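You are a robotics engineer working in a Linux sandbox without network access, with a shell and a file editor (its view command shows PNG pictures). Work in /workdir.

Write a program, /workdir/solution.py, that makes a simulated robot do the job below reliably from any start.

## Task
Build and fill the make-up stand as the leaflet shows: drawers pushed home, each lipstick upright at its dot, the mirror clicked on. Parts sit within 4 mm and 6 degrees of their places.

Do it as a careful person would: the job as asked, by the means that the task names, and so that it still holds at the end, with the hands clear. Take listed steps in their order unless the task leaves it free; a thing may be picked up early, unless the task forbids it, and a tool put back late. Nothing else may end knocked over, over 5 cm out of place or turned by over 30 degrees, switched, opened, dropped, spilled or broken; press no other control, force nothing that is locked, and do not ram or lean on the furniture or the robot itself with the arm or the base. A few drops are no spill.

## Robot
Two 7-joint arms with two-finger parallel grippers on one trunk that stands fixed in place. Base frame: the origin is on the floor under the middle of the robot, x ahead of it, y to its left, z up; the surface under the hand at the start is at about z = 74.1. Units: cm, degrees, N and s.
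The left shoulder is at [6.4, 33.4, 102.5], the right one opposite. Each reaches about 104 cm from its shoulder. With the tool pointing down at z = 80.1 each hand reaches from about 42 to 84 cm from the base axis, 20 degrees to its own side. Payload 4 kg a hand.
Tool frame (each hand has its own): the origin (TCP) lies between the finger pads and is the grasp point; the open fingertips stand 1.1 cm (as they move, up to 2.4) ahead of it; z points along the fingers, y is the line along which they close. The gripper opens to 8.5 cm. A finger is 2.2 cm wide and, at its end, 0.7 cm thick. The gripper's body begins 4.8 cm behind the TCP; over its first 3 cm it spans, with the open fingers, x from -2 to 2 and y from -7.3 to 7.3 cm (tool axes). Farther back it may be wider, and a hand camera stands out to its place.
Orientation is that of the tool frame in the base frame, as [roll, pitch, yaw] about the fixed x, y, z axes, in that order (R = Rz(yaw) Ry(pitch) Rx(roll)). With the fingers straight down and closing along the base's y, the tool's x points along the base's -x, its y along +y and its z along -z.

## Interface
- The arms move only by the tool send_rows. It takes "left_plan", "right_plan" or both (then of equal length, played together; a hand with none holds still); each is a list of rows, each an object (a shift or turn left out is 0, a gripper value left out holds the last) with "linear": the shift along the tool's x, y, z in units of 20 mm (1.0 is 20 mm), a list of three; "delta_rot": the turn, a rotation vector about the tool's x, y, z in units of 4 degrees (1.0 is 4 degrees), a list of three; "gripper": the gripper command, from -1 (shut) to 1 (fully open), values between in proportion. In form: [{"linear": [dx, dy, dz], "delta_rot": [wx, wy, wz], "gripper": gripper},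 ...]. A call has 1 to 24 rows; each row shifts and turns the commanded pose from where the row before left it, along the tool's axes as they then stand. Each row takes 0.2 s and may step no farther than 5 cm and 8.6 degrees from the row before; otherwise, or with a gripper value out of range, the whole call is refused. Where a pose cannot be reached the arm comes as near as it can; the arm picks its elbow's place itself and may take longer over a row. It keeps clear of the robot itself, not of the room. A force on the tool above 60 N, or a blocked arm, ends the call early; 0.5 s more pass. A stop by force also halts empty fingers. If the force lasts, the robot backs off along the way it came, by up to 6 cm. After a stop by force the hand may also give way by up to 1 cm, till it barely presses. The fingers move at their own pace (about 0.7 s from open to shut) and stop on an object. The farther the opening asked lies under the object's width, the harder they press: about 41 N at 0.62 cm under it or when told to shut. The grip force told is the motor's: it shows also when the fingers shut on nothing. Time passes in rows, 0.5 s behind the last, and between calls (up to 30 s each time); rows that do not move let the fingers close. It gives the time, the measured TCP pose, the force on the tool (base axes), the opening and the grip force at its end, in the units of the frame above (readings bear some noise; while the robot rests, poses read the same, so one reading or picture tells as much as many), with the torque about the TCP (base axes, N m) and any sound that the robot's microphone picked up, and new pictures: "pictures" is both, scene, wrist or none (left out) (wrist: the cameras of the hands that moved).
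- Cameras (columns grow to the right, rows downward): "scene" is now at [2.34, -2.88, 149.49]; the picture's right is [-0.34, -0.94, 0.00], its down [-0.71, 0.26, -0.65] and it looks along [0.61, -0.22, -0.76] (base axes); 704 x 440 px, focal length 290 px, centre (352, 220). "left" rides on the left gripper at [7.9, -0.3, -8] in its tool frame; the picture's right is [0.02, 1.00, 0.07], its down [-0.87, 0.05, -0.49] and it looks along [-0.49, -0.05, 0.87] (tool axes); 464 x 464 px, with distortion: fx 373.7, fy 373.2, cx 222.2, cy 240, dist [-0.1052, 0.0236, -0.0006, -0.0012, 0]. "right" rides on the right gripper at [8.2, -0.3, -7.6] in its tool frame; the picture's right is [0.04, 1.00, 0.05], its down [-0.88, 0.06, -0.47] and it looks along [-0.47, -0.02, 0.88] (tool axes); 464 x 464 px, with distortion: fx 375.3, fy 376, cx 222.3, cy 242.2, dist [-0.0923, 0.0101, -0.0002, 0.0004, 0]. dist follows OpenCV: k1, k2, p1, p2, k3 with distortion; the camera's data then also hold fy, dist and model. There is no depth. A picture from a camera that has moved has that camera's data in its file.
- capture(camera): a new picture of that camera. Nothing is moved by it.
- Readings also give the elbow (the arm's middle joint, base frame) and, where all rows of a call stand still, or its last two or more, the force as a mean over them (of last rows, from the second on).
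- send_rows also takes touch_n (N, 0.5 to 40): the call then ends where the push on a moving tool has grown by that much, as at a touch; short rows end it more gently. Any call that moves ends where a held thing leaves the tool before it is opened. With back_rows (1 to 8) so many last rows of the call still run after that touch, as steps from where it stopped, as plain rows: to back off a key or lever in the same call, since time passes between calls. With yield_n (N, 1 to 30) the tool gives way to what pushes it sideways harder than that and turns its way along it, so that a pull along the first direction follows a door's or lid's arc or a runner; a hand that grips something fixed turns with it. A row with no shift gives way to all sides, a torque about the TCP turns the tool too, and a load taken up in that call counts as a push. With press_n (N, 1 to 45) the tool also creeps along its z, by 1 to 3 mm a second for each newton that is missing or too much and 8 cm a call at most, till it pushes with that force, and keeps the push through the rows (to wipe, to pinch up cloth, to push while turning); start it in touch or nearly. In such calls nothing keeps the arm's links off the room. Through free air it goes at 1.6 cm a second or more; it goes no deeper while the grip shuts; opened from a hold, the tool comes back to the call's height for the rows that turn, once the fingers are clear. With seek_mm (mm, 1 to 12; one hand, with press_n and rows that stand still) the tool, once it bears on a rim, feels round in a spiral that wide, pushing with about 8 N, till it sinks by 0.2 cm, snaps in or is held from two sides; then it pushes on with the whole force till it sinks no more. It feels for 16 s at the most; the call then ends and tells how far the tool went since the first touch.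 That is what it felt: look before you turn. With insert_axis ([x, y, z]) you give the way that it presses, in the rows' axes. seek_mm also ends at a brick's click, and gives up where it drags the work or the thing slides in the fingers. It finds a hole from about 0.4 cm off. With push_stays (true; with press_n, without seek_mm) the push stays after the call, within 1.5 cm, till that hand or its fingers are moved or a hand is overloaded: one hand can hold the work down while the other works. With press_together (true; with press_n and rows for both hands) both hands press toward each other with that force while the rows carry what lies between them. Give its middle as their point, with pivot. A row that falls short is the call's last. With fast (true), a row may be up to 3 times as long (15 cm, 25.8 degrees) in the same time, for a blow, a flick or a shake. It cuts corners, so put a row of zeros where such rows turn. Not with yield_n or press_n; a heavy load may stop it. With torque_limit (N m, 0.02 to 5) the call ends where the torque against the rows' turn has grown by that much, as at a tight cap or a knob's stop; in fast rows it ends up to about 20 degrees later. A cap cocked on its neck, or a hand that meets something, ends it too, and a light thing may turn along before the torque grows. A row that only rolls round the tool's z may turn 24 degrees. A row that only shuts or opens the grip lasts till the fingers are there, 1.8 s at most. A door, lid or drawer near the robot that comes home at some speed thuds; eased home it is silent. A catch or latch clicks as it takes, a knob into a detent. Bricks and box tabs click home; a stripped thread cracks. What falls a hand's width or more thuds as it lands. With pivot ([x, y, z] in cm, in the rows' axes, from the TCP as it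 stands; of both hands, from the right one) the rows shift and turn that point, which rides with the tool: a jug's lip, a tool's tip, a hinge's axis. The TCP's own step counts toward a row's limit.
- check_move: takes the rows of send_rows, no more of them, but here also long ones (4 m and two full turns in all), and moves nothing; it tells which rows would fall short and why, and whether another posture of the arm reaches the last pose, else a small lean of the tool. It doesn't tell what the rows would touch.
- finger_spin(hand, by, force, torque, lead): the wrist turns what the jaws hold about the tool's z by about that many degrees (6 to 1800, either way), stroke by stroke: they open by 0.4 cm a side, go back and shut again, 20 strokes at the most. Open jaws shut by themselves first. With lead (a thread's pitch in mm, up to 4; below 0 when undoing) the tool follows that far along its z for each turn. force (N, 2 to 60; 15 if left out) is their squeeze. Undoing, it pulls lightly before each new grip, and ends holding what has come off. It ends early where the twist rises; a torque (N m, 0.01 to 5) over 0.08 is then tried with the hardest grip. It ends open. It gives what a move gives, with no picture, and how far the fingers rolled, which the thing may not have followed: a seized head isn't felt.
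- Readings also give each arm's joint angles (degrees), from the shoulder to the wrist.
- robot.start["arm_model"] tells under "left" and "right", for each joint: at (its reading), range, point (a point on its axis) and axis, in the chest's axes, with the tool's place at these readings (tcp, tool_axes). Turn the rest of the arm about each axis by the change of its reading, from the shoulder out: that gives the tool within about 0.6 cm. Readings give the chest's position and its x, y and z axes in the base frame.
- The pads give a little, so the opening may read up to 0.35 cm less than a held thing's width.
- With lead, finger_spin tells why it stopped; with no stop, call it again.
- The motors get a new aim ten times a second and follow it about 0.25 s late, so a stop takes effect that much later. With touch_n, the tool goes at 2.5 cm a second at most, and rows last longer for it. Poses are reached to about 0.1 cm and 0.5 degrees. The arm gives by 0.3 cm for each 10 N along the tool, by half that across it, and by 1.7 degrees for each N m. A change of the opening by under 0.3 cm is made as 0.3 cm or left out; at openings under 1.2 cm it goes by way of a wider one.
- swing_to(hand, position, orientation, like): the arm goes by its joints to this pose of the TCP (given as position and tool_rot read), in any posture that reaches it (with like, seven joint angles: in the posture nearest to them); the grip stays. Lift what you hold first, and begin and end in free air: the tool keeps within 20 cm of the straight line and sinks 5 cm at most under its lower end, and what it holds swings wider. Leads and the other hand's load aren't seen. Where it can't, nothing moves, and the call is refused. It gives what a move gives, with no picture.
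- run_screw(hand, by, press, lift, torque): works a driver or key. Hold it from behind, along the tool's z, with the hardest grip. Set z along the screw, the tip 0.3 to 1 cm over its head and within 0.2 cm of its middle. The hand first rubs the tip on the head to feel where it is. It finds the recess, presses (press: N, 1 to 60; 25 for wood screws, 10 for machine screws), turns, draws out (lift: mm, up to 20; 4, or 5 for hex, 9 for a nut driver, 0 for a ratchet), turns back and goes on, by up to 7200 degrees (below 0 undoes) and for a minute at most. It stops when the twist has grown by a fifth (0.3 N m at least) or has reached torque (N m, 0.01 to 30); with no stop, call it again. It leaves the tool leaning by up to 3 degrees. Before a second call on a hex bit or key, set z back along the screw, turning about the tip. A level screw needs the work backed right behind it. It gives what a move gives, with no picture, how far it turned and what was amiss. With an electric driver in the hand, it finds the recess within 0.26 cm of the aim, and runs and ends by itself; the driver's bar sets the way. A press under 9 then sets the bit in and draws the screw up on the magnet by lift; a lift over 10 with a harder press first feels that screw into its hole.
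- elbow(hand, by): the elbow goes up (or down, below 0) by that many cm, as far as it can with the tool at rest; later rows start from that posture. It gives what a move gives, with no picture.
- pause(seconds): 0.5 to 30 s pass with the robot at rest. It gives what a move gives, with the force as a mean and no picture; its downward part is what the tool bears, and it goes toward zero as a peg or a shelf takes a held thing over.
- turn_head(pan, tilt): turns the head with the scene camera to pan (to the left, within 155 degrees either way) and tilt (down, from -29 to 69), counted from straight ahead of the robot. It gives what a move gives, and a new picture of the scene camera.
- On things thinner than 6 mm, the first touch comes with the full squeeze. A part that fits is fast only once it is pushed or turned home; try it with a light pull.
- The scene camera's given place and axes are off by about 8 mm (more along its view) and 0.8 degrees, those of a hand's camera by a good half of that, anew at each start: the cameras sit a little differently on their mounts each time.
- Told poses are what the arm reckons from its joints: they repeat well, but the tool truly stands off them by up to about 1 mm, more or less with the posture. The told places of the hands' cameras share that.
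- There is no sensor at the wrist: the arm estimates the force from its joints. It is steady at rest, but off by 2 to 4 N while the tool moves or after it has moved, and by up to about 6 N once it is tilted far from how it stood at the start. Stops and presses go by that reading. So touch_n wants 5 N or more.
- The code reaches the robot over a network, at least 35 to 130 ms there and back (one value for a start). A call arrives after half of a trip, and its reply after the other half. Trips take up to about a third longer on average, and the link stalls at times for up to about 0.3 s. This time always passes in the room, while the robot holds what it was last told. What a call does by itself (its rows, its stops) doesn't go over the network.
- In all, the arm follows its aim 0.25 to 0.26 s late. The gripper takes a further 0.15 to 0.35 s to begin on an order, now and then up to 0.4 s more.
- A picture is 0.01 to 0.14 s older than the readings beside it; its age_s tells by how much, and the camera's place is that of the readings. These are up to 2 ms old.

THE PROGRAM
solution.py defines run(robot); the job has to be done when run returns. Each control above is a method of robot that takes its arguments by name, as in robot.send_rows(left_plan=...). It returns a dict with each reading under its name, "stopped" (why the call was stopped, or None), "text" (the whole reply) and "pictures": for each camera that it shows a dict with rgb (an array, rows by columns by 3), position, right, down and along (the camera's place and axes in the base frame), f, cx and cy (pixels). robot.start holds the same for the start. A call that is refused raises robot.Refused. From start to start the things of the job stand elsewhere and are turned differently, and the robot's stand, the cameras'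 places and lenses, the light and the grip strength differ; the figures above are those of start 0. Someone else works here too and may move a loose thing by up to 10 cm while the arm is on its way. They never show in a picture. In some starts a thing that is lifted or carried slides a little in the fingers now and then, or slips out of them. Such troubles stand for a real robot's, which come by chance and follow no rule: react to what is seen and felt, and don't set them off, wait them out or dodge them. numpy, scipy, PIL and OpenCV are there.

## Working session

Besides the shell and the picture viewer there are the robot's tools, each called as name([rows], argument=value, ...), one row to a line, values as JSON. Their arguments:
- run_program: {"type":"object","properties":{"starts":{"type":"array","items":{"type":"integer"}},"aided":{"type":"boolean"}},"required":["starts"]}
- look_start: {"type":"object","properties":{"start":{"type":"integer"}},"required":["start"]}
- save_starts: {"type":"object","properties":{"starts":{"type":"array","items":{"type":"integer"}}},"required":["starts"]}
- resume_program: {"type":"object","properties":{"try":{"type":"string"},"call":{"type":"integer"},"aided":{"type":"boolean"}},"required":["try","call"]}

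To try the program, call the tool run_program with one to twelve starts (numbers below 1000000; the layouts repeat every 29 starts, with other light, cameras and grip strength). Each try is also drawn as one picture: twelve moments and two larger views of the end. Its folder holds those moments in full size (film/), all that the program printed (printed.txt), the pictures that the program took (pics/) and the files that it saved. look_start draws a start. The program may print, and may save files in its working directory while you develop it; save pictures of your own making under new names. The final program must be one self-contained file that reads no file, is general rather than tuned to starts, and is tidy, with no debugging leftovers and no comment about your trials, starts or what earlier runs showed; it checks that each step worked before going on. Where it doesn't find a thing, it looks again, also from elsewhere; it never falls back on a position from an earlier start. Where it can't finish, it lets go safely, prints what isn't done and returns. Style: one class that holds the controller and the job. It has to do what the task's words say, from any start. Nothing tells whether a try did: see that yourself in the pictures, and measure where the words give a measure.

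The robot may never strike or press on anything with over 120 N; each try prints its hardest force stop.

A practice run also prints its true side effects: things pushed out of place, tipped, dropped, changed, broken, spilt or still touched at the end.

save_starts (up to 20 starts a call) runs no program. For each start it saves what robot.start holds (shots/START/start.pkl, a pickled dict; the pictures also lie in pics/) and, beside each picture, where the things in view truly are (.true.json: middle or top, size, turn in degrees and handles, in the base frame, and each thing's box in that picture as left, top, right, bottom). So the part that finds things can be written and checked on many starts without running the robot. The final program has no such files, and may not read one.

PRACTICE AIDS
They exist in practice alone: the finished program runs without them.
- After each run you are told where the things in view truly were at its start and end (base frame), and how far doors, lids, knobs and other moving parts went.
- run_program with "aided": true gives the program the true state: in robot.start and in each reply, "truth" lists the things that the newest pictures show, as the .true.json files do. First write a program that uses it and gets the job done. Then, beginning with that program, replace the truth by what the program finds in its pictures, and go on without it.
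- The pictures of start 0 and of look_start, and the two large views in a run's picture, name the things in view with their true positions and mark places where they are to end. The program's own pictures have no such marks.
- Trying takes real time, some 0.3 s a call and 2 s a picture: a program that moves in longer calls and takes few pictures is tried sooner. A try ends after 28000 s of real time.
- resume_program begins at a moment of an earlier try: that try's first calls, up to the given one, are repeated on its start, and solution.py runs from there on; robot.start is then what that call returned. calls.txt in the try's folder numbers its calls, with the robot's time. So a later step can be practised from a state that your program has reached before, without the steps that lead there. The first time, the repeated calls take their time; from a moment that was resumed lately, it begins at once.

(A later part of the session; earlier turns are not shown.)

```bash
cd /workdir && ls runs | tail -12 && wc -l src/*.py && cat mis.sh lg.sh && ./mis.sh 045_start58 12 6 | head -120
```

```text
041_start55
042_start42
043_start43
044_start43
045_start52
045_start54
045_start56
045_start57
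045_start58
045_start59
045_start61
045_start62
   208 src/a_geo.py
   157 src/b_shape.py
   174 src/c_parts.py
   217 src/d_edge.py
   176 src/e_find.py
   228 src/f_move.py
   233 src/g_see.py
    74 src/h_hold.py
   121 src/i_plan.py
   276 src/j_put.py
   161 src/k_room.py
   296 src/m_job.py
    28 src/t_mot.py
    93 src/z_log.py
  2442 total
#!/bin/bash
# usage: mis.sh run [before] [after]
W=${W:-190} ./lg.sh $1 0 99999 | awk '!($2=="still" && $(NF-7)>.55)' | grep -v 'POINT' | grep -B${2:-3} -A${3:-3} 'MISHAP' | sed 's/work>advance>//; s/carry_out>//'
#!/bin/bash
# usage: lg.sh run from to [all]
f=/workdir/runs/$1/log.txt
awk -v a=$2 -v b=$3 '($1>=a && $1<=b) || /^[A-Z][a-zA-Z]*Error/' $f | if [ -z "$4" ]; then grep -v '   \. \|look_at\|s plan '; else cat; fi | cut -d' ' -f1,3- | cut -c1-${W:-170}
141 measure upright 0.74 [0.01 -0.07 0.03 -0.28 -0.02 -0.04] base 0.82 [-0.04 0.03 0.01 0.03 0.08 0.01] [-0.03 0.04 -0.02 -0.02 -0.04 -0.03]
146 short upright 0.04
148 measure upright 0.72 [0.01 -0.08 0.09 0.14 0.05 -0.06] base 0.80 [-0.02 -0.03 -0.01 -0.03 0.04 -0.06] [-0.02 0.04 -0.02 -0.04 -0.05 -0.02]
158 measure upright 0.71 [0.01 0.02 0.07 -0.1 -0.27 0.19] base 0.83 [0.02 0.02 0.02 -0.03 -0.05 0.1] [-0.02 0.02 -0.01 0.08 -0.07 -0.07]
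158 PLACED upright [0 -0.05 -0.01 -0.06 0.12 0.1]
158 CHOSEN back panel left [-5 0 5.5] 0 2.12 3.00 left [-5 0 5.5] 0 2.23 3.00 meet None cost 4.35
163 measure back panel 0.92 [-0.01 0 0 -0.01 -0.07 0]
178 measure back panel 0.90 [0.03 0 0.07 -0.05 -0.04 0] base 0.73 [0.06 -0.02 0.05 -0.06 -0.23 0.3] [-0.03 0.05 -0.01 0 -0.04 -0.05]
181 short back panel 0.21
183 measure back panel 0.88 [0.04 0 0.01 -0.05 -0.05 0] base 0.72 [-0.04 0.09 -0.05 0.08 -0.01 0.17] [0 -0.03 -0.03 -0.04 -0.03 -0.06]
187 measure back panel 0.90 [-0.12 0.08 -0.34 5.68 1.82 -0.21] base 0.73 [0.01 -0.06 0.04 0.13 -0.03 -0.03] [-0.02 -0.02 0.03 -0.06 -0.04 -0.05]
187 PLACED back panel [0.08 0.3 -0.14 -5.95 0.07 -0.25]
187 MISHAP the back panel does not sit right carry_out
222 measure base 0.74 [0.02 0.01 0.02 0.17 -0.12 0.02] [0.02 0.02 0.01 0.03 -0.1 0.03] [0.05 -0.03 -0.02 0.02 -0.04 0] [0.05 -0.03 -0.02 0.02 -0.05 0]
222 CHOSEN back panel right [5 0 4.4] 0 2.09 3.00 right [5 0 4.4] 0 2.23 3.00 meet None cost 4.32
226 measure back panel 0.77 [0 0.01 0 0.15 0.05 0.04]
238 measure back panel 0.56 [0 0 0.01 -0.02 0.05 0.01] base 0.14 [-0.21 0.11 -0.03 0 -0.07 0.41] [0 0.01 -0.02 0 0.02 -0.03]
238 MISHAP the stand is not where it was insert>sight>measure_in_hand><lambda>>measure_at_stand
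269 still base 0.16 1134.40 [0.44 0.59 0.15 0.82 -1.37 0.83]
277 measure base 0.16 [0.16 0.55 -0.04 -0.56 0.55 0.82] [0.02 0.04 0.01 -0.05 0.03 0.03]
277 likeliest base 0.19 59 [30.26 -13.86 74.18]
281 ELBOW left [-8 29 -40 104 -22 28 1] [20 23 0 105 -53 39 27]
283 likeliest base 0.18 59 [30.32 -13.55 73.88]
290 likeliest base 0.16 59 [30.04 -13.36 73.8]
306 likeliest base 0.20 59 [27.07 -48.28 74.09]
311 likeliest base 0.21 59 [27.72 -39.03 73.9]
327 likeliest base 0.22 59 [27.7 -39.06 73.81]
333 ELBOW left [42 37 -38 80 18 43 -18] [64 31 0 81 -17 43 8]
335 ELBOW left [43 34 -38 85 16 40 43] [66 29 0 86 -19 41 69]
338 MISHAP the base is nowhere to be seen take_stock>inspect_stand>find
366 still base 0.13 1089.98 [0.45 -0.09 0 -0.45 -0.17 1.01]
371 measure base 0.12 [0.43 -0.04 -0.01 -0.1 0.15 0.87] [-0.03 0 0.01 0 -0.05 0]
371 likeliest base 0.18 59 [30.1 -15.48 74.03]
376 likeliest base 0.15 59 [29.63 -18.24 73.84]
384 likeliest base 0.14 59 [30.51 -10.74 74.04]
400 likeliest base 0.18 59 [29.82 -18.21 74.03]
406 ELBOW left [8 28 -64 102 19 50 75] [53 15 0 103 -18 50 108]
409 likeliest base 0.19 59 [29.56 -21.01 73.97]
425 likeliest base 0.19 59 [29.54 -21.05 74.05]
432 MISHAP the base is nowhere to be seen take_stock>inspect_stand>find
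440 TANGLED left [-17.8 11.6 -2.2 87.2 0.7 81.1 15.5] [48.33 -15.75 92.36 -138.3 -63.1 -66.4]
453 measure back panel 0.86 [0.03 0.02 -0.11 0.01 0.05 -0.06] [-0.01 0.02 0.02 -0.16 0.03 -0.06]
459 TANGLED left [53.3 47.9 -21.4 113.6 126.7 68.9 -133.8] [44 44 108 180 0 0]
```

```bash
cd /workdir && W=230 ./lg.sh 045_start58 158 240 all | head -130; ls runs/045_start58 | head -80
```

```text
158 measure upright 0.71 [0.01 0.02 0.07 -0.1 -0.27 0.19] base 0.83 [0.02 0.02 0.02 -0.03 -0.05 0.1] [-0.02 0.02 -0.01 0.08 -0.07 -0.07]
158 PLACED upright [0 -0.05 -0.01 -0.06 0.12 0.1]
158 POINT 4
158 plan back panel left [-5 0 5.5] 0 2.12 3.00 left [-5 0 5.5] 0 2.23 3.00 meet None cost 4.35
158 CHOSEN back panel left [-5 0 5.5] 0 2.12 3.00 left [-5 0 5.5] 0 2.23 3.00 meet None cost 4.35
159    . l 2 [43.97 43.89 108.05] err [-0.03 -0.11 0.05] 0.24 F [0.7 -0.5 0.3] open 3.17  
161    . l 8 [66.2 27.86 107.99] err [-0.06 -0.14 -0.01] 0.05 F [1.4 -0.8 0] open 3.17  
162    . l 6 [67.15 27.71 88.24] err [-0.03 -0.21 0.1] 0.07 F [0.4 -1.5 -1.7] open 3.17  
163 measure back panel 0.92 [-0.01 0 0 -0.01 -0.07 0]
164    . l 6 [67.45 27.31 85.48] err [0.01 -0.18 0.16] 0.25 F [0.6 -0.3 -0.4] open 3.17 {'touch_n': 20} 
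165    . l 4 [67.45 27.36 81.23] err [-0.02 -0.16 0.11] 0.16 F [0.3 -1.1 0.3] open 3.17 {'touch_n': 9} 
166    . l 2 [67.45 27.37 81.24] err [-0.02 -0.15 0.12] 0.16 F [0.2 -0.8 0.3] open 0.55  
167    . l 7 [67.48 27.32 84.25] err [0.01 -0.2 0.13] 0.16 F [-0.2 -0.9 -0.6] open 0.55 {'touch_n': 40} 
169    . r 9 [60.08 -39.25 107.21] err [-0.04 -0.05 0.07] 0.10 F [-0.3 1.3 -1] open 8.52  
170    . r 7 [44 -58.51 108.07] err [0 0.01 0.07] 0.14 F [-0.7 0.1 -0.8] open 8.52  
172    . l 10 [60.33 -1.01 92.99] err [-0.09 -0.16 0.14] 0.16 F [1.4 -0.7 -1.5] open 0.55  
173    . l 9 [44.49 -20.44 86.9] err [-0.04 -0.13 0.1] 0.28 F [0.9 -1 0.1] open 0.55  
174 look_at right 22.72
176    . r 9 [46.15 -43.1 106.36] err [-0.02 0.03 0.08] 0.40 F [-2.3 1.9 0.7] open 8.52  
177    . r 7 [47.47 -38.7 94.69] err [-0.02 0 0.07] 0.11 F [-0.6 1 -0.9] open 8.52  
178 measure back panel 0.90 [0.03 0 0.07 -0.05 -0.04 0] base 0.73 [0.06 -0.02 0.05 -0.06 -0.23 0.3] [-0.03 0.05 -0.01 0 -0.04 -0.05]
179    . l 8 [44.41 -19.63 82.52] err [-0.06 -0.21 0.05] 0.39 F [0.6 0 0.9] open 0.55 {'touch_n': 20} 
180    . l 2 [44.43 -19.41 82.44] err [-0.08 -0.14 0] 0.18 F [0.3 -0.3 -0.3] open 0.55 {'touch_n': 20} 
181    . l 7 [44.37 -19.52 81.57] err [-0.14 -0.25 0.26] 0.53 F [-2 -0.6 2.5] open 0.55 {'touch_n': 14} 
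181 short back panel 0.21
182 look_at right 28.05
183 measure back panel 0.88 [0.04 0 0.01 -0.05 -0.05 0] base 0.72 [-0.04 0.09 -0.05 0.08 -0.01 0.17] [0 -0.03 -0.03 -0.04 -0.03 -0.06]
184    . l 2 [44.38 -19.51 81.56] err [-0.13 -0.24 0.25] 0.44 F [0.6 -2.4 -0.4] open 3.00  
185    . l 7 [44.37 -19.49 88.42] err [-0.09 -0.2 0.11] 0.44 F [0.6 -0.3 0] open 3.00  
186 look_at right 20.66
187 measure back panel 0.90 [-0.12 0.08 -0.34 5.68 1.82 -0.21] base 0.73 [0.01 -0.06 0.04 0.13 -0.03 -0.03] [-0.02 -0.02 0.03 -0.06 -0.04 -0.05]
187 PLACED back panel [0.08 0.3 -0.14 -5.95 0.07 -0.25]
187 MISHAP the back panel does not sit right work>advance>carry_out
187 POINT mishap
189    . l 12 [53.54 7.24 109.55] err [-0.12 -0.18 0.13] 0.22 F [-0.1 -0.3 -1.1] open 3.00  
190    . l 10 [43.9 43.76 108.1] err [-0.1 -0.24 0.1] 0.30 F [1.5 0.5 -0.5] open 3.00  
192    . r 9 [45.45 -46.6 105.91] err [-0.01 -0.01 0.14] 0.33 F [-1.9 1.7 0.9] open 8.52  
193    . r 7 [44.02 -58.55 108.05] err [0.02 -0.03 0.05] 0.14 F [0.9 0.5 -1.8] open 8.52  
194    . l 12 [66.17 8.15 112.09] err [0.17 0.15 0] 0.16 F [-0.7 0.8 0.4] open 8.52  
194    . r 7 [66.01 -51.94 112.16] err [0.01 0.06 0.07] 0.31 F [-0.9 -0.4 0.6] open 8.52  
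197    . l 5 [66.04 28.09 112.02] err [0.04 0.09 -0.07] 0.30 F [-1.1 1.6 0.4] open 8.52  
197    . r 5 [65.96 -34 112.08] err [-0.04 0 -0.01] 0.13 F [-1.5 -0.3 -0.2] open 8.52  
200    . l 4 [65.99 44.09 112.01] err [-0.01 0.09 -0.08] 0.14 F [-0.8 1.5 2.3] open 8.52  
200    . r 6 [65.93 -12 112.16] err [-0.07 0 0.07] 0.18 F [-0.3 -1 -0.7] open 8.52  
203    . l 4 [51.05 43.98 112.02] err [0.05 -0.02 -0.07] 0.08 F [0.7 1.8 0.2] open 8.52  
203    . r 4 [50.92 -12.04 112.12] err [-0.08 -0.04 0.03] 0.32 F [-0.8 1.5 0.9] open 8.52  
206    . l 4 [51.1 28.07 112.01] err [0.1 0.07 -0.08] 0.23 F [0.4 0.5 -0.2] open 8.52  
206    . r 6 [50.97 -34 112.15] err [-0.03 0 0.06] 0.08 F [-0.1 0.3 -0.3] open 8.47  
209    . l 5 [51.21 8.24 112.2] err [0.21 0.24 0.11] 0.28 F [-0.8 -0.8 0] open 8.52  
209    . r 5 [51.04 -51.96 112.15] err [0.04 0.04 0.06] 0.19 F [-2 -0.4 -1.1] open 8.52  
211 look_at left 29.24
213    . l 9 [51.37 -1.81 101.29] err [0.16 0.02 0.03] 0.12 F [0.8 -0.7 -0.5] open 8.52  
214 look_at right 29.63
216    . r 10 [50.56 -28.07 98.96] err [0.03 -0.05 0.1] 0.25 F [-3.2 0 -0.2] open 8.52  
217 look_at left 32.93
219    . l 11 [40.3 -4.52 98.77] err [0.13 -0.05 0.05] 0.19 F [1 -0.8 0.1] open 8.52  
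220    . l 10 [36.08 -11.59 99.89] err [0.14 0.01 0.01] 0.40 F [0.2 0.4 -0.1] open 8.52  
221 look_at left 42.51
222 still base 0.76 819.60 [-0.01 0 -0.07 -0.63 0.18 -0.24]
222 measure base 0.74 [0.02 0.01 0.02 0.17 -0.12 0.02] [0.02 0.02 0.01 0.03 -0.1 0.03] [0.05 -0.03 -0.02 0.02 -0.04 0] [0.05 -0.03 -0.02 0.02 -0.05 0]
222 still upright 0.75 332.58 [0.06 -0.05 0.04 -0.46 -0.73 0.02]
222 still upright 0.73 333.47 [0.03 -0.03 -0.04 -0.51 -0.47 0.02]
222 still upright 0.81 285.38 [-0.02 -0.09 0.11 -0.67 0.31 -0.1]
222 still deck 0.83 2012.29 [-0.01 0 0.05 -0.32 -0.26 -0.03]
222 still drawer 0.79 801.74 [-0.03 0.01 0.05 0.14 0.3 0]
222 still drawer 0.86 1381.67 [-0.01 -0.01 0.04 -0.14 0.11 -0.03]
222 still back panel 0.89 625.84 [-0.03 0.02 0.01 0.65 -0.07 -0.02]
222 still ruby lipstick 0.87 44.10 [0.13 -0.01 0.04 -0.05 0.1 0]
222 still rose lipstick 0.85 165.99 [0.01 0.01 -0.01 0.14 -0.32 0]
222 still coral lipstick 0.84 308.89 [0.02 0.02 -0.01 0.04 -0.36 0]
222 still plum lipstick 0.85 102.92 [0.02 0.01 0.04 -0.12 0.14 0]
222 still cocoa lipstick 0.79 276.77 [0.05 0.04 -0.02 -0.26 -0.57 0]
222 still onyx lipstick 0.79 258.45 [0.04 0.06 -0.02 -0.08 -0.52 0]
222 still powder brush 0.82 77.27 [-0.04 0 -0.01 0.1 0.45 0]
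222 still powder brush 0.75 36.94 [-0.04 0.03 0.02 0.02 0.44 0]
222 still shadow brush 0.86 45.66 [0.02 0 -0.01 0.02 0.25 0]
222 still shadow brush 0.86 50.70 [-0.01 0 0 0.15 0.25 0]
222 still mirror 0.64 352.39 [0.03 0.04 -0.04 0.12 0.02 0.08]
222 still post 0.78 36.10 [0.03 0.02 0 -0.08 -0.01 0.74]
222 POINT 4
222 plan back panel right [5 0 4.4] 0 2.09 3.00 right [5 0 4.4] 0 2.23 3.00 meet None cost 4.32
222 CHOSEN back panel right [5 0 4.4] 0 2.09 3.00 right [5 0 4.4] 0 2.23 3.00 meet None cost 4.32
223    . r 2 [50.54 -28.06 98.95] err [0.01 -0.04 0.09] 0.21 F [-2.8 0.7 -1] open 3.00  
225    . r 9 [54.01 -21.91 87.3] err [-0.06 -0.05 0.11] 0.05 F [-0.1 0.3 0.1] open 3.00  
226 measure back panel 0.77 [0 0.01 0 0.15 0.05 0.04]
227    . r 6 [54.07 -21.59 84.5] err [-0.02 -0.01 0.1] 0.45 F [0 0.3 0.7] open 3.00 {'touch_n': 20} 
228    . r 4 [54.03 -21.09 80.28] err [-0.08 -0.01 0.05] 0.45 F [-1 -1 0.6] open 3.00 {'touch_n': 9} 
229    . r 2 [54.03 -21.08 80.3] err [-0.08 0 0.07] 0.20 F [-0.4 0.3 -0.3] open 0.55  
230    . r 7 [54.11 -21.16 83.37] err [0 -0.08 0.14] 0.37 F [0.3 -0.2 -6.9] open 0.60 {'touch_n': 40} 
232    . r 2 [54.11 -21.41 85.74] err [0.02 0 0.1] 0.32 F [-0.5 -0.5 -6.2] open 0.60  
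233 look_at left 19.72
235    . l 11 [37.55 -3.4 95.2] err [0.17 -0.09 0.07] 0.32 F [-0.9 -0.6 -0.2] open 8.52  
236    . l 11 [41.75 -3.08 96.32] err [0.18 0.04 0.06] 0.37 F [1.1 -1.4 -0.8] open 8.52  
237    . l 10 [51 -2.45 95.2] err [0.13 -0.01 0.03] 0.23 F [-0.1 -1.1 -0.2] open 8.52  
238 measure back panel 0.56 [0 0 0.01 -0.02 0.05 0.01] base 0.14 [-0.21 0.11 -0.03 0 -0.07 0.41] [0 0.01 -0.02 0 0.02 -0.03]
238 MISHAP the stand is not where it was work>advance>carry_out>insert>sight>measure_in_hand><lambda>>measure_at_stand
238 POINT mishap
240    . l 10 [52.37 16.23 106.58] err [0.11 0.08 0.02] 0.31 F [0.7 -1.1 0.6] open 8.52  
calls.txt
film
film.png
fit_0054_upright.jpg
fit_0071_upright.jpg
fit_0075_upright.jpg
fit_0079_upright.jpg
fit_0083_upright.jpg
fit_0090_upright.jpg
fit_0098_upright.jpg
fit_0108_upright.jpg
fit_0113_upright.jpg
fit_0119_upright.jpg
fit_0124_upright.jpg
fit_0141_upright.jpg
fit_0148_upright.jpg
fit_0158_upright.jpg
fit_0163_back.jpg
fit_0178_back.jpg
fit_0183_back.jpg
fit_0187_back.jpg
fit_0222_base.jpg
fit_0226_back.jpg
fit_0238_back.jpg
fit_0277_base.jpg
fit_0371_base.jpg
fit_0453_back.jpg
fits
fits.pkl
log.txt
pics
printed.txt
solution.py
state_119.pkl
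state_158.pkl
state_187.pkl
state_222.pkl
state_238.pkl
state_338.pkl
state_432.pkl
state_48.pkl
state_79.pkl
state_92.pkl
tape.pkl
world.pkl
```

```bash
cd /workdir && cat src/f_move.py
```

```text
# ---------------------------------------------------------------- the controller and the job

ATTEMPTS = 4  # at each step
WIDE_OPEN = 8.5
TALLEST = 13.  # of the parts
STAND_OFF = 7.  # from how far back the hand closes in on a part
HOVER = 3.5  # how high above its seat a part is measured; it may hang lower in the fingers than is known
IN_STAND = np.array([.15, .15, .15, 2, 2, 2])  # how far a pose may be off: three shifts and three turns
ARM_ERROR = np.array([.06, .06, .06, .1, .1, .1])
HANDOVER = 22.  # what passing a part from hand to hand costs, against strained joints and tight gaps
DRAWN_OUT, ON_LEDGE, AT_MOUTH = 14.4, 13.2, 12.1  # how far from home a drawer is clear of the base, the deck and the uprights
RELEASES = (3., 5.)  # how far from home a drawer may be let go
LEDGES = (.5, 1.4, 3., 5.45, 7.3, 8.1, 10.1)  # the heights of the things on which a part may come to lie
FOUND = .43  # edge support times colour match from which a thing counts as seen
SURE = .5  # edge support from which a measurement counts
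GAZES = np.array([turn(Z, bearing) @ turn(X, -90 - dip) @ turn(Z, roll)  # ways for a camera to face
                  for bearing in range(0, 360, 20) for dip in (25, 40, 57, 75) for roll in range(0, 360, 30)])


class StandBuilder:
    def __init__(self, robot):
        self.robot, self.state = robot, robot.start
        self.troubles = RuntimeError, LookupError, ValueError, robot.Refused
        self.aims = {hand: self.tool(hand) for hand in SIDES}
        self.mounts = {hand: Record(pose=pose(), told=inverse(self.tool(hand)) @ told_camera(robot.start['pictures'][hand]))
                       for hand in SIDES}
        self.parks = {hand: shift(44, 44 * side, 108) @ FINGERS_DOWN for hand, side in SIDES.items()}
        self.kinds = all_kinds()
        self.scale, self.height = 1., 74.  # of the kit and of the table; both are measured in the survey
        self.things = []  # all that has been found
        self.stand = []  # the parts that sit in their places
        self.holders = np.zeros((0, 3))  # points on the dark rack, block and plate that the parts come in
        self.places = []
        self.pushes = []  # the poses of the shut fingers on a drawer's knob
        self.table = self.margins = None  # maps of the table top, and of how far each cell lies within its usable part
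        self.bounds = np.zeros((1, 3))  # the edges of the area that the robot and the job take up
        self.awkward = []  # hands, each with a pose that it could not get to
        self.lost = []  # things that have to be found again
        self.heard, self.dots_read = '', False
        self.base = self.way = self.plan = None

    # ------------------------------------------------------------ moving

    def tool(self, hand):
        axes = Rotation.from_euler('xyz', self.state[hand + '_tool_rot'], degrees=True).as_matrix()
        return pose(self.state[hand + '_position'], axes)

    def opening(self, hand):
        return self.state[hand + '_opening']

    def joints(self, hand):
        return np.array(self.state[hand + '_joint angles'])

    def held(self, hand):
        return [item for item in self.things if item.hand == hand]

    def where(self, item):
        return self.tool(item.hand) @ item.pose if item.hand else item.pose

    def play(self, paths, opening=None, **options):
        """Leads hands through lists of poses; tells whether they were stopped as the options ask."""
        count, plans = max(map(len, paths.values())), {}
        grip = {} if opening is None else {'gripper': float(np.clip(2 * opening / WIDE_OPEN - 1, -1, 1))}
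        for hand, path in paths.items():
            path = [self.aims[hand]] + path + path[-1:] * (count - len(path))
            plans[hand + '_plan'], self.aims[hand] = rows_through(path, **grip), path[-1]
        for first in range(0, count, 24):
            self.state = self.robot.send_rows(**{key: rows[first:first + 24] for key, rows in plans.items()}, **options)
            self.heard += str(self.state.get('heard', ''))
            if self.state['stopped'] or any(apart(path[:first + 24][-1], self.tool(hand))[0] > 4 for hand, path in paths.items()):
                break
        log_play(self, paths, opening, options)  #D
        for hand in paths:
            distance, angle = apart(self.aims[hand], self.tool(hand))
            if self.state['stopped'] or 'press_n' in options or distance > .6 or angle > 2.5:
                self.aims[hand] = self.tool(hand)
        if self.state['stopped'] and (not options or 'left the tool' in self.state['stopped']):
            raise RuntimeError(self.state['stopped'].split(';')[0])
        return bool(self.state['stopped'])

    def move(self, hand, *stops, step=2., **options):
        """Short straight moves that end at rest."""
        return self.play({hand: straight([self.aims[hand], *stops], step) + [stops[-1]]}, **options)

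    def set_opening(self, hand, opening):
        self.play({hand: [self.aims[hand]] * 2}, opening)

    def obstacles(self, without=()):
        """Points on all that stands on the table; a panel in the rack leans aside for a finger, so it counts as thinner."""
        clouds = [self.holders]
        for item in excluding(self.things, without):
            give = .33 * (item.name in PANELS) * len(excluding([item], self.stand))
            clouds += [] if item.hand else [apply(item.pose, item.shape.skin - item.shape.normals * [give, give, 0])]
        return np.vstack(clouds)

    def hand_points(self, hand):
        """Points on a hand and on what it holds."""
        return np.vstack([apply(self.tool(hand), hand_shape(round(self.opening(hand), 1), True).skin)]
                         + [apply(self.where(item), item.shape.skin) for item in self.held(hand)])

    def clearance(self, body, frames, points, enough):
        """The least distance of a shape, at any of the poses, from the points and from the table.
        Until all parts are found, they may stand anywhere on it."""
        centres = np.array([apply(frame, body.centre) for frame in frames])
        reach, floor = body.radius + enough, self.height + TALLEST * (not self.stand)
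        points = points[((points > centres.min(0) - reach) & (points < centres.max(0) + reach)).all(1)]
        return min(min(gap_to(body, frame, points, enough), apply(frame, body.corners)[..., 2].min() - floor) for frame in frames)

    def room(self, hand, tool, points, enough=3.):
        """The clearance of a hand as it is now, with what it holds, at a tool pose."""
        load = [(hand_shape(round(self.opening(hand), 1)), tool)] + [(item.shape, tool @ item.pose) for item in self.held(hand)]
        return min(self.clearance(body, [frame], points, enough) for body, frame in load)

    def arm_gap(self, hand, tools):
        """How near an arm and its load come to the other arm and its load, or to crossing it, at any of the tool poses."""
        def balls(side, poses):
            loads = [np.c_[apply(tool @ item.pose, spread_out(item.shape.corners.reshape(-1, 3), 10)), np.ones(10)]
                     for item in self.held(side) for tool in poses]
            return np.vstack([arm_balls(side, poses)] + loads)

        other = self.tool(OTHER[hand])
        return min(ball_gap(balls(hand, tools), balls(OTHER[hand], [other])), *SIDES[hand] * (wrists(tools) - wrists(other))[:, 1])

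    def overreach(self, tools):
        """How far each tool pose takes hand or wrist out to where there may be a wall or, low down, somebody's things."""
        points = np.array([np.asarray(tools)[:, :3, 3], wrists(tools)])
        beyond = (points[..., :2] @ self.bounds[:, :2].T + self.bounds[:, 2]).max(2)
        return (beyond - np.interp(points[..., 2] - self.height, (22, 30), (3, 10))).max(0, initial=0)

    def strain(self, hand, tools, spare=2.):
        """A cost for each tool pose: for joints near their limits, a spinning wrist, overreach and a wrist that comes near
        the other shoulder; infinite out of reach."""
        margin = ease(hand, tools)
        spin = abs(posture(hand, tools)[:, 6] - self.joints(hand)[6])
        costs = .02 * np.maximum(28 - margin, 0) ** 2 + .02 * spin + .25 * self.overreach(tools) ** 2
        costs += 3 * np.maximum(23 - norm(wrists(tools) - shoulder(OTHER[hand]), axis=1), 0)
        costs += sum(40 * np.exp(-norm((tools - tool) * [2, 2, 2, .1], axis=(1, 2)) ** 2) for side, tool in self.awkward if side == hand)
        return np.where((margin > spare) & (wrists(tools)[:, 0] > 18), costs, np.inf)

    def plan_travel(self, hand, goal, shunning, feasible=lambda path: True):
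        """The lowest feasible way to a pose that keeps clear of everything on the table and, if shunning, of the other arm."""
        start, points, best = self.aims[hand], self.obstacles(), (30, None)
        if shunning:
            points = np.vstack([points, self.hand_points(OTHER[hand])])
        rooms = np.array([self.room(hand, end, points) for end in (start, goal)])
        climbs = (0, .5, 1) if self.held(hand) else (1,)  # the share of the height that is gained at once
        for back, rise, lean, climb in itertools.product((0, 9), (0, 3, 6, 10, 15, 21, 28), (0, 25), climbs):
            first, last = (drawn_in(hand, end @ shift(z=-back)) if back else end for end in (start, goal))
            level = min(max(first[2, 3], last[2, 3]) + rise, self.height + 38)
            stops = [shift(z=share * max(level - end[2, 3], 0)) @ end for end, share in ((first, climb), (last, 1))]
            stops = [drawn_in(hand, pose(stop[:3, 3], (turn(Y, -lean) @ stop)[:3, :3])) for stop in stops]
            path = route(hand, self.joints(hand), [start, first, stops[0]], [stops[1], last, goal]) + [goal]
            fault = drawbacks = max(-ease(hand, path).min(), 0) + max(self.overreach(path).max() - self.overreach([start, goal]).max(), 0)
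            if shunning:
                fault = drawbacks = drawbacks + max(min(self.arm_gap(hand, [start, goal]), 0) - self.arm_gap(hand, path), 0)
            for tool in straight([start] + path, 2.3):
                if fault < best[0]:
                    ways = norm(tool[:3, 3] - [start[:3, 3], goal[:3, 3]], axis=1)
                    wanted, sag = min(2.5, *(rooms - .4 + .1 * ways)), min(1.5, *.15 * ways) * len(self.held(hand))
                    fault = max(fault, drawbacks + 20 * (wanted - self.room(hand, shift(z=-sag) @ tool, points)))
            if fault < best[0] and feasible(path):
                best = fault, path
            if best[0] <= 2 + back:
                break
        log('travel fault', hand, best[0], *(['ease', ease(hand, best[1]).min(), posture(hand, best[1])[ease(hand, best[1]).argmin()].round(), ease(hand, best[1]).argmin(), len(best[1]), 'over', self.overreach(best[1]).max()] if best[1] else []), start, goal) if best[0] > 2 else None  #D
        if not best[1] or rooms[1] < .1:
            raise RuntimeError(f'there is no free way for the {hand} arm')
        return best[1]

    def cross(self, hand, goal, later, yielding):
        """Takes a hand to a pose stretch by stretch, with the elbow kept up, as the plan supposes."""
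        def feasible(poses):
            rows = rows_through([self.aims[hand]] + poses[::-1 - len(poses) // 24][::-1])
            return 'fall short' not in self.robot.check_move(**{hand + '_plan': rows})['text']

        shunning, flipped = yielding or self.held(OTHER[hand]), self.joints(hand)[5] < 0
        path = self.plan_travel(hand, goal, shunning)
        if not shunning and self.arm_gap(hand, path + list(later)) < 5:
            self.park(OTHER[hand])
        if not feasible(path):
            log('TANGLED', hand, self.joints(hand), goal)  #D
            if not shunning:
                self.park(OTHER[hand])
            path = self.plan_travel(hand, goal, shunning, feasible)
        for stretch in np.array_split(np.array(path), 1 + len(path) // 12):
            laboured = self.held(hand) and norm((stretch[:, :3, 3] - shoulder(hand))[:, :2], axis=1).max() > 80
            self.move(hand, *stretch, step=1. if laboured else 4.7)
            distance, angle = apart(self.tool(hand), stretch[-1])
            if not flipped and abs(posture(hand, stretch)[-1] - self.joints(hand))[3:].max() > 30:
                log('ELBOW', hand, self.joints(hand).round(), posture(hand, stretch)[-1].round())  #D
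                self.state = self.robot.elbow(hand=hand, by=20)
            if distance > .8 or angle > 2.5 or self.joints(hand)[5] < 0 and not flipped:
                log('ASTRAY', hand, distance, angle, self.joints(hand).round(), goal)  #D
                raise RuntimeError(f'the {hand} arm did not follow its way')
        if distance > .25:
            self.aims[hand] = self.tool(hand)

    def travel(self, hand, goal, later=(), yielding=False):
        """Moves through free air; unless this arm is yielding, the other makes way for it and for the poses that come later."""
        if self.joints(hand)[5] < 0:  # a flipped wrist is bent back high above the table
            log('UNFLIP', hand, self.joints(hand).round())  #D
            self.cross(hand, tool_in_posture(hand, np.r_[0, 10, 0, 110, self.joints(hand)[4:] * [1, 0, 1] - 30 * Y]), (), yielding)
            self.play({hand: swept(hand, self.joints(hand), np.r_[self.joints(hand)[:5], 35, self.joints(hand)[6]])})
        self.awkward.append((hand, goal))  # until the hand is there
        self.cross(hand, goal, later, yielding)
        self.awkward.pop()

    def park(self, hand):
        """Takes an arm out of the way, and unwinds its shoulder if that has turned round."""
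        if apart(self.tool(hand), self.parks[hand])[0] > 2:
            self.travel(hand, self.parks[hand], yielding=True)
        if abs(self.joints(hand)[0]) > 100:
            log('UNWIND', hand, self.joints(hand))  #D
            with contextlib.suppress(self.robot.Refused):
                self.state = self.robot.swing_to(hand=hand, position=self.state[hand + '_position'],
                                                 orientation=self.state[hand + '_tool_rot'],
                                                 like=posture(hand, [self.tool(hand)])[0].tolist())
                self.aims[hand] = self.tool(hand)
            log('UNWOUND', hand, self.joints(hand), self.tool(hand), self.state['text'][:300])  #D

    def park_both(self):
        hands = sorted(SIDES, key=lambda side: len(self.held(side)))
        with contextlib.suppress(RuntimeError):  # the other arm may have to go first
            self.park(hands[0])
        for hand in hands[::-1]:
            self.park(hand)
```

```bash
cd /workdir && python - <<'E'
from PIL import Image
fs=['0178_back','0183_back','0187_back','0226_back','0238_back']
ims=[Image.open(f'runs/045_start58/fit_{f}.jpg') for f in fs]
print([i.size for i in ims])
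W=sum(i.size[0] for i in ims); H=max(i.size[1] for i in ims)
rows=[];cur=[];w=0
for i in ims:
    if w+i.size[0]>1900: rows.append(cur);cur=[];w=0
    cur.append(i);w+=i.size[0]
rows.append(cur)
S=Image.new('RGB',(1900,sum(max(i.size[1] for i in r) for r in rows)))
y=0
for r in rows:
    x=0
    for i in r: S.paste(i,(x,y));x+=i.size[0]
    y+=max(i.size[1] for i in r)
S.save('v/a.jpg');print(S.size)
E
W=230 ./lg.sh 045_start58 238 270 all | head -50
```

```text
[(1856, 928), (1856, 928), (1856, 928), (928, 928), (1856, 928)]
(1900, 4640)
238 measure back panel 0.56 [0 0 0.01 -0.02 0.05 0.01] base 0.14 [-0.21 0.11 -0.03 0 -0.07 0.41] [0 0.01 -0.02 0 0.02 -0.03]
238 MISHAP the stand is not where it was work>advance>carry_out>insert>sight>measure_in_hand><lambda>>measure_at_stand
238 POINT mishap
240    . l 10 [52.37 16.23 106.58] err [0.11 0.08 0.02] 0.31 F [0.7 -1.1 0.6] open 8.52  
241    . l 9 [44.03 44.03 107.94] err [0.03 0.03 -0.06] 0.20 F [-0.2 0.1 -0.2] open 8.52  
243    . r 8 [54.26 -37.18 101.25] err [0.09 0.08 0.01] 0.27 F [1 0.9 -5.5] open 0.60  
244    . r 7 [44.05 -58.52 108.16] err [0.05 0 0.16] 0.22 F [1.2 0.4 -3.9] open 0.60  
245    . l 12 [66.1 7.93 112.02] err [0.1 -0.07 -0.07] 0.41 F [-0.5 0.1 0] open 8.52  
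247    . l 5 [66.03 28.01 112.04] err [0.03 0.01 -0.05] 0.10 F [-0.7 0.2 1.9] open 8.52  
249    . l 4 [66.04 44.03 112.04] err [0.04 0.03 -0.05] 0.05 F [-2.2 0.7 0.3] open 8.52  
251    . l 4 [51.01 44.01 112.08] err [0.01 0.01 -0.01] 0.36 F [0.3 0.3 -0.2] open 8.52  
253    . l 4 [51.07 27.98 112.07] err [0.07 -0.02 -0.02] 0.43 F [-0.7 1 0.5] open 8.52  
255    . l 5 [51.19 8.08 112.11] err [0.19 0.08 0.02] 0.20 F [0.2 -0.3 0.3] open 8.52  
256 look_at left 29.27
258    . l 9 [51.35 -1.88 101.27] err [0.16 -0.04 0.06] 0.29 F [1.3 -0.6 -0.9] open 8.52  
259 look_at left 30.15
261    . l 10 [41.3 -8.44 98.53] err [0.19 -0.06 0.06] 0.32 F [0.4 -0.7 0.9] open 8.52  
262    . l 9 [36.29 -16.67 99.9] err [0.23 -0.06 0.07] 0.25 F [-1.4 0.1 0.7] open 8.52  
263 look_at left 40.15
264 look_at left 43.00
266    . l 12 [36.98 -7.14 98.24] err [0.22 0.02 0.08] 0.22 F [0.9 -0.1 -0.4] open 8.52  
267    . l 12 [37.76 -2.16 98.41] err [0.15 -0.01 0.04] 0.35 F [0.2 -1.1 -0.4] open 8.52  
268    . l 10 [40.2 0.64 97.51] err [0.15 0.05 0.01] 0.15 F [-0.5 -1.8 1.2] open 8.52  
269 still base 0.16 1134.40 [0.44 0.59 0.15 0.82 -1.37 0.83]
269 look_at left 29.29
```

View /workdir/v/a.jpg

```text
read_image /workdir/v/a.jpg failed: ret.returncode=1, ret.stderr=b'convert: the picture is 1900x4640 pixels; each side may be at most 4096\n'
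```

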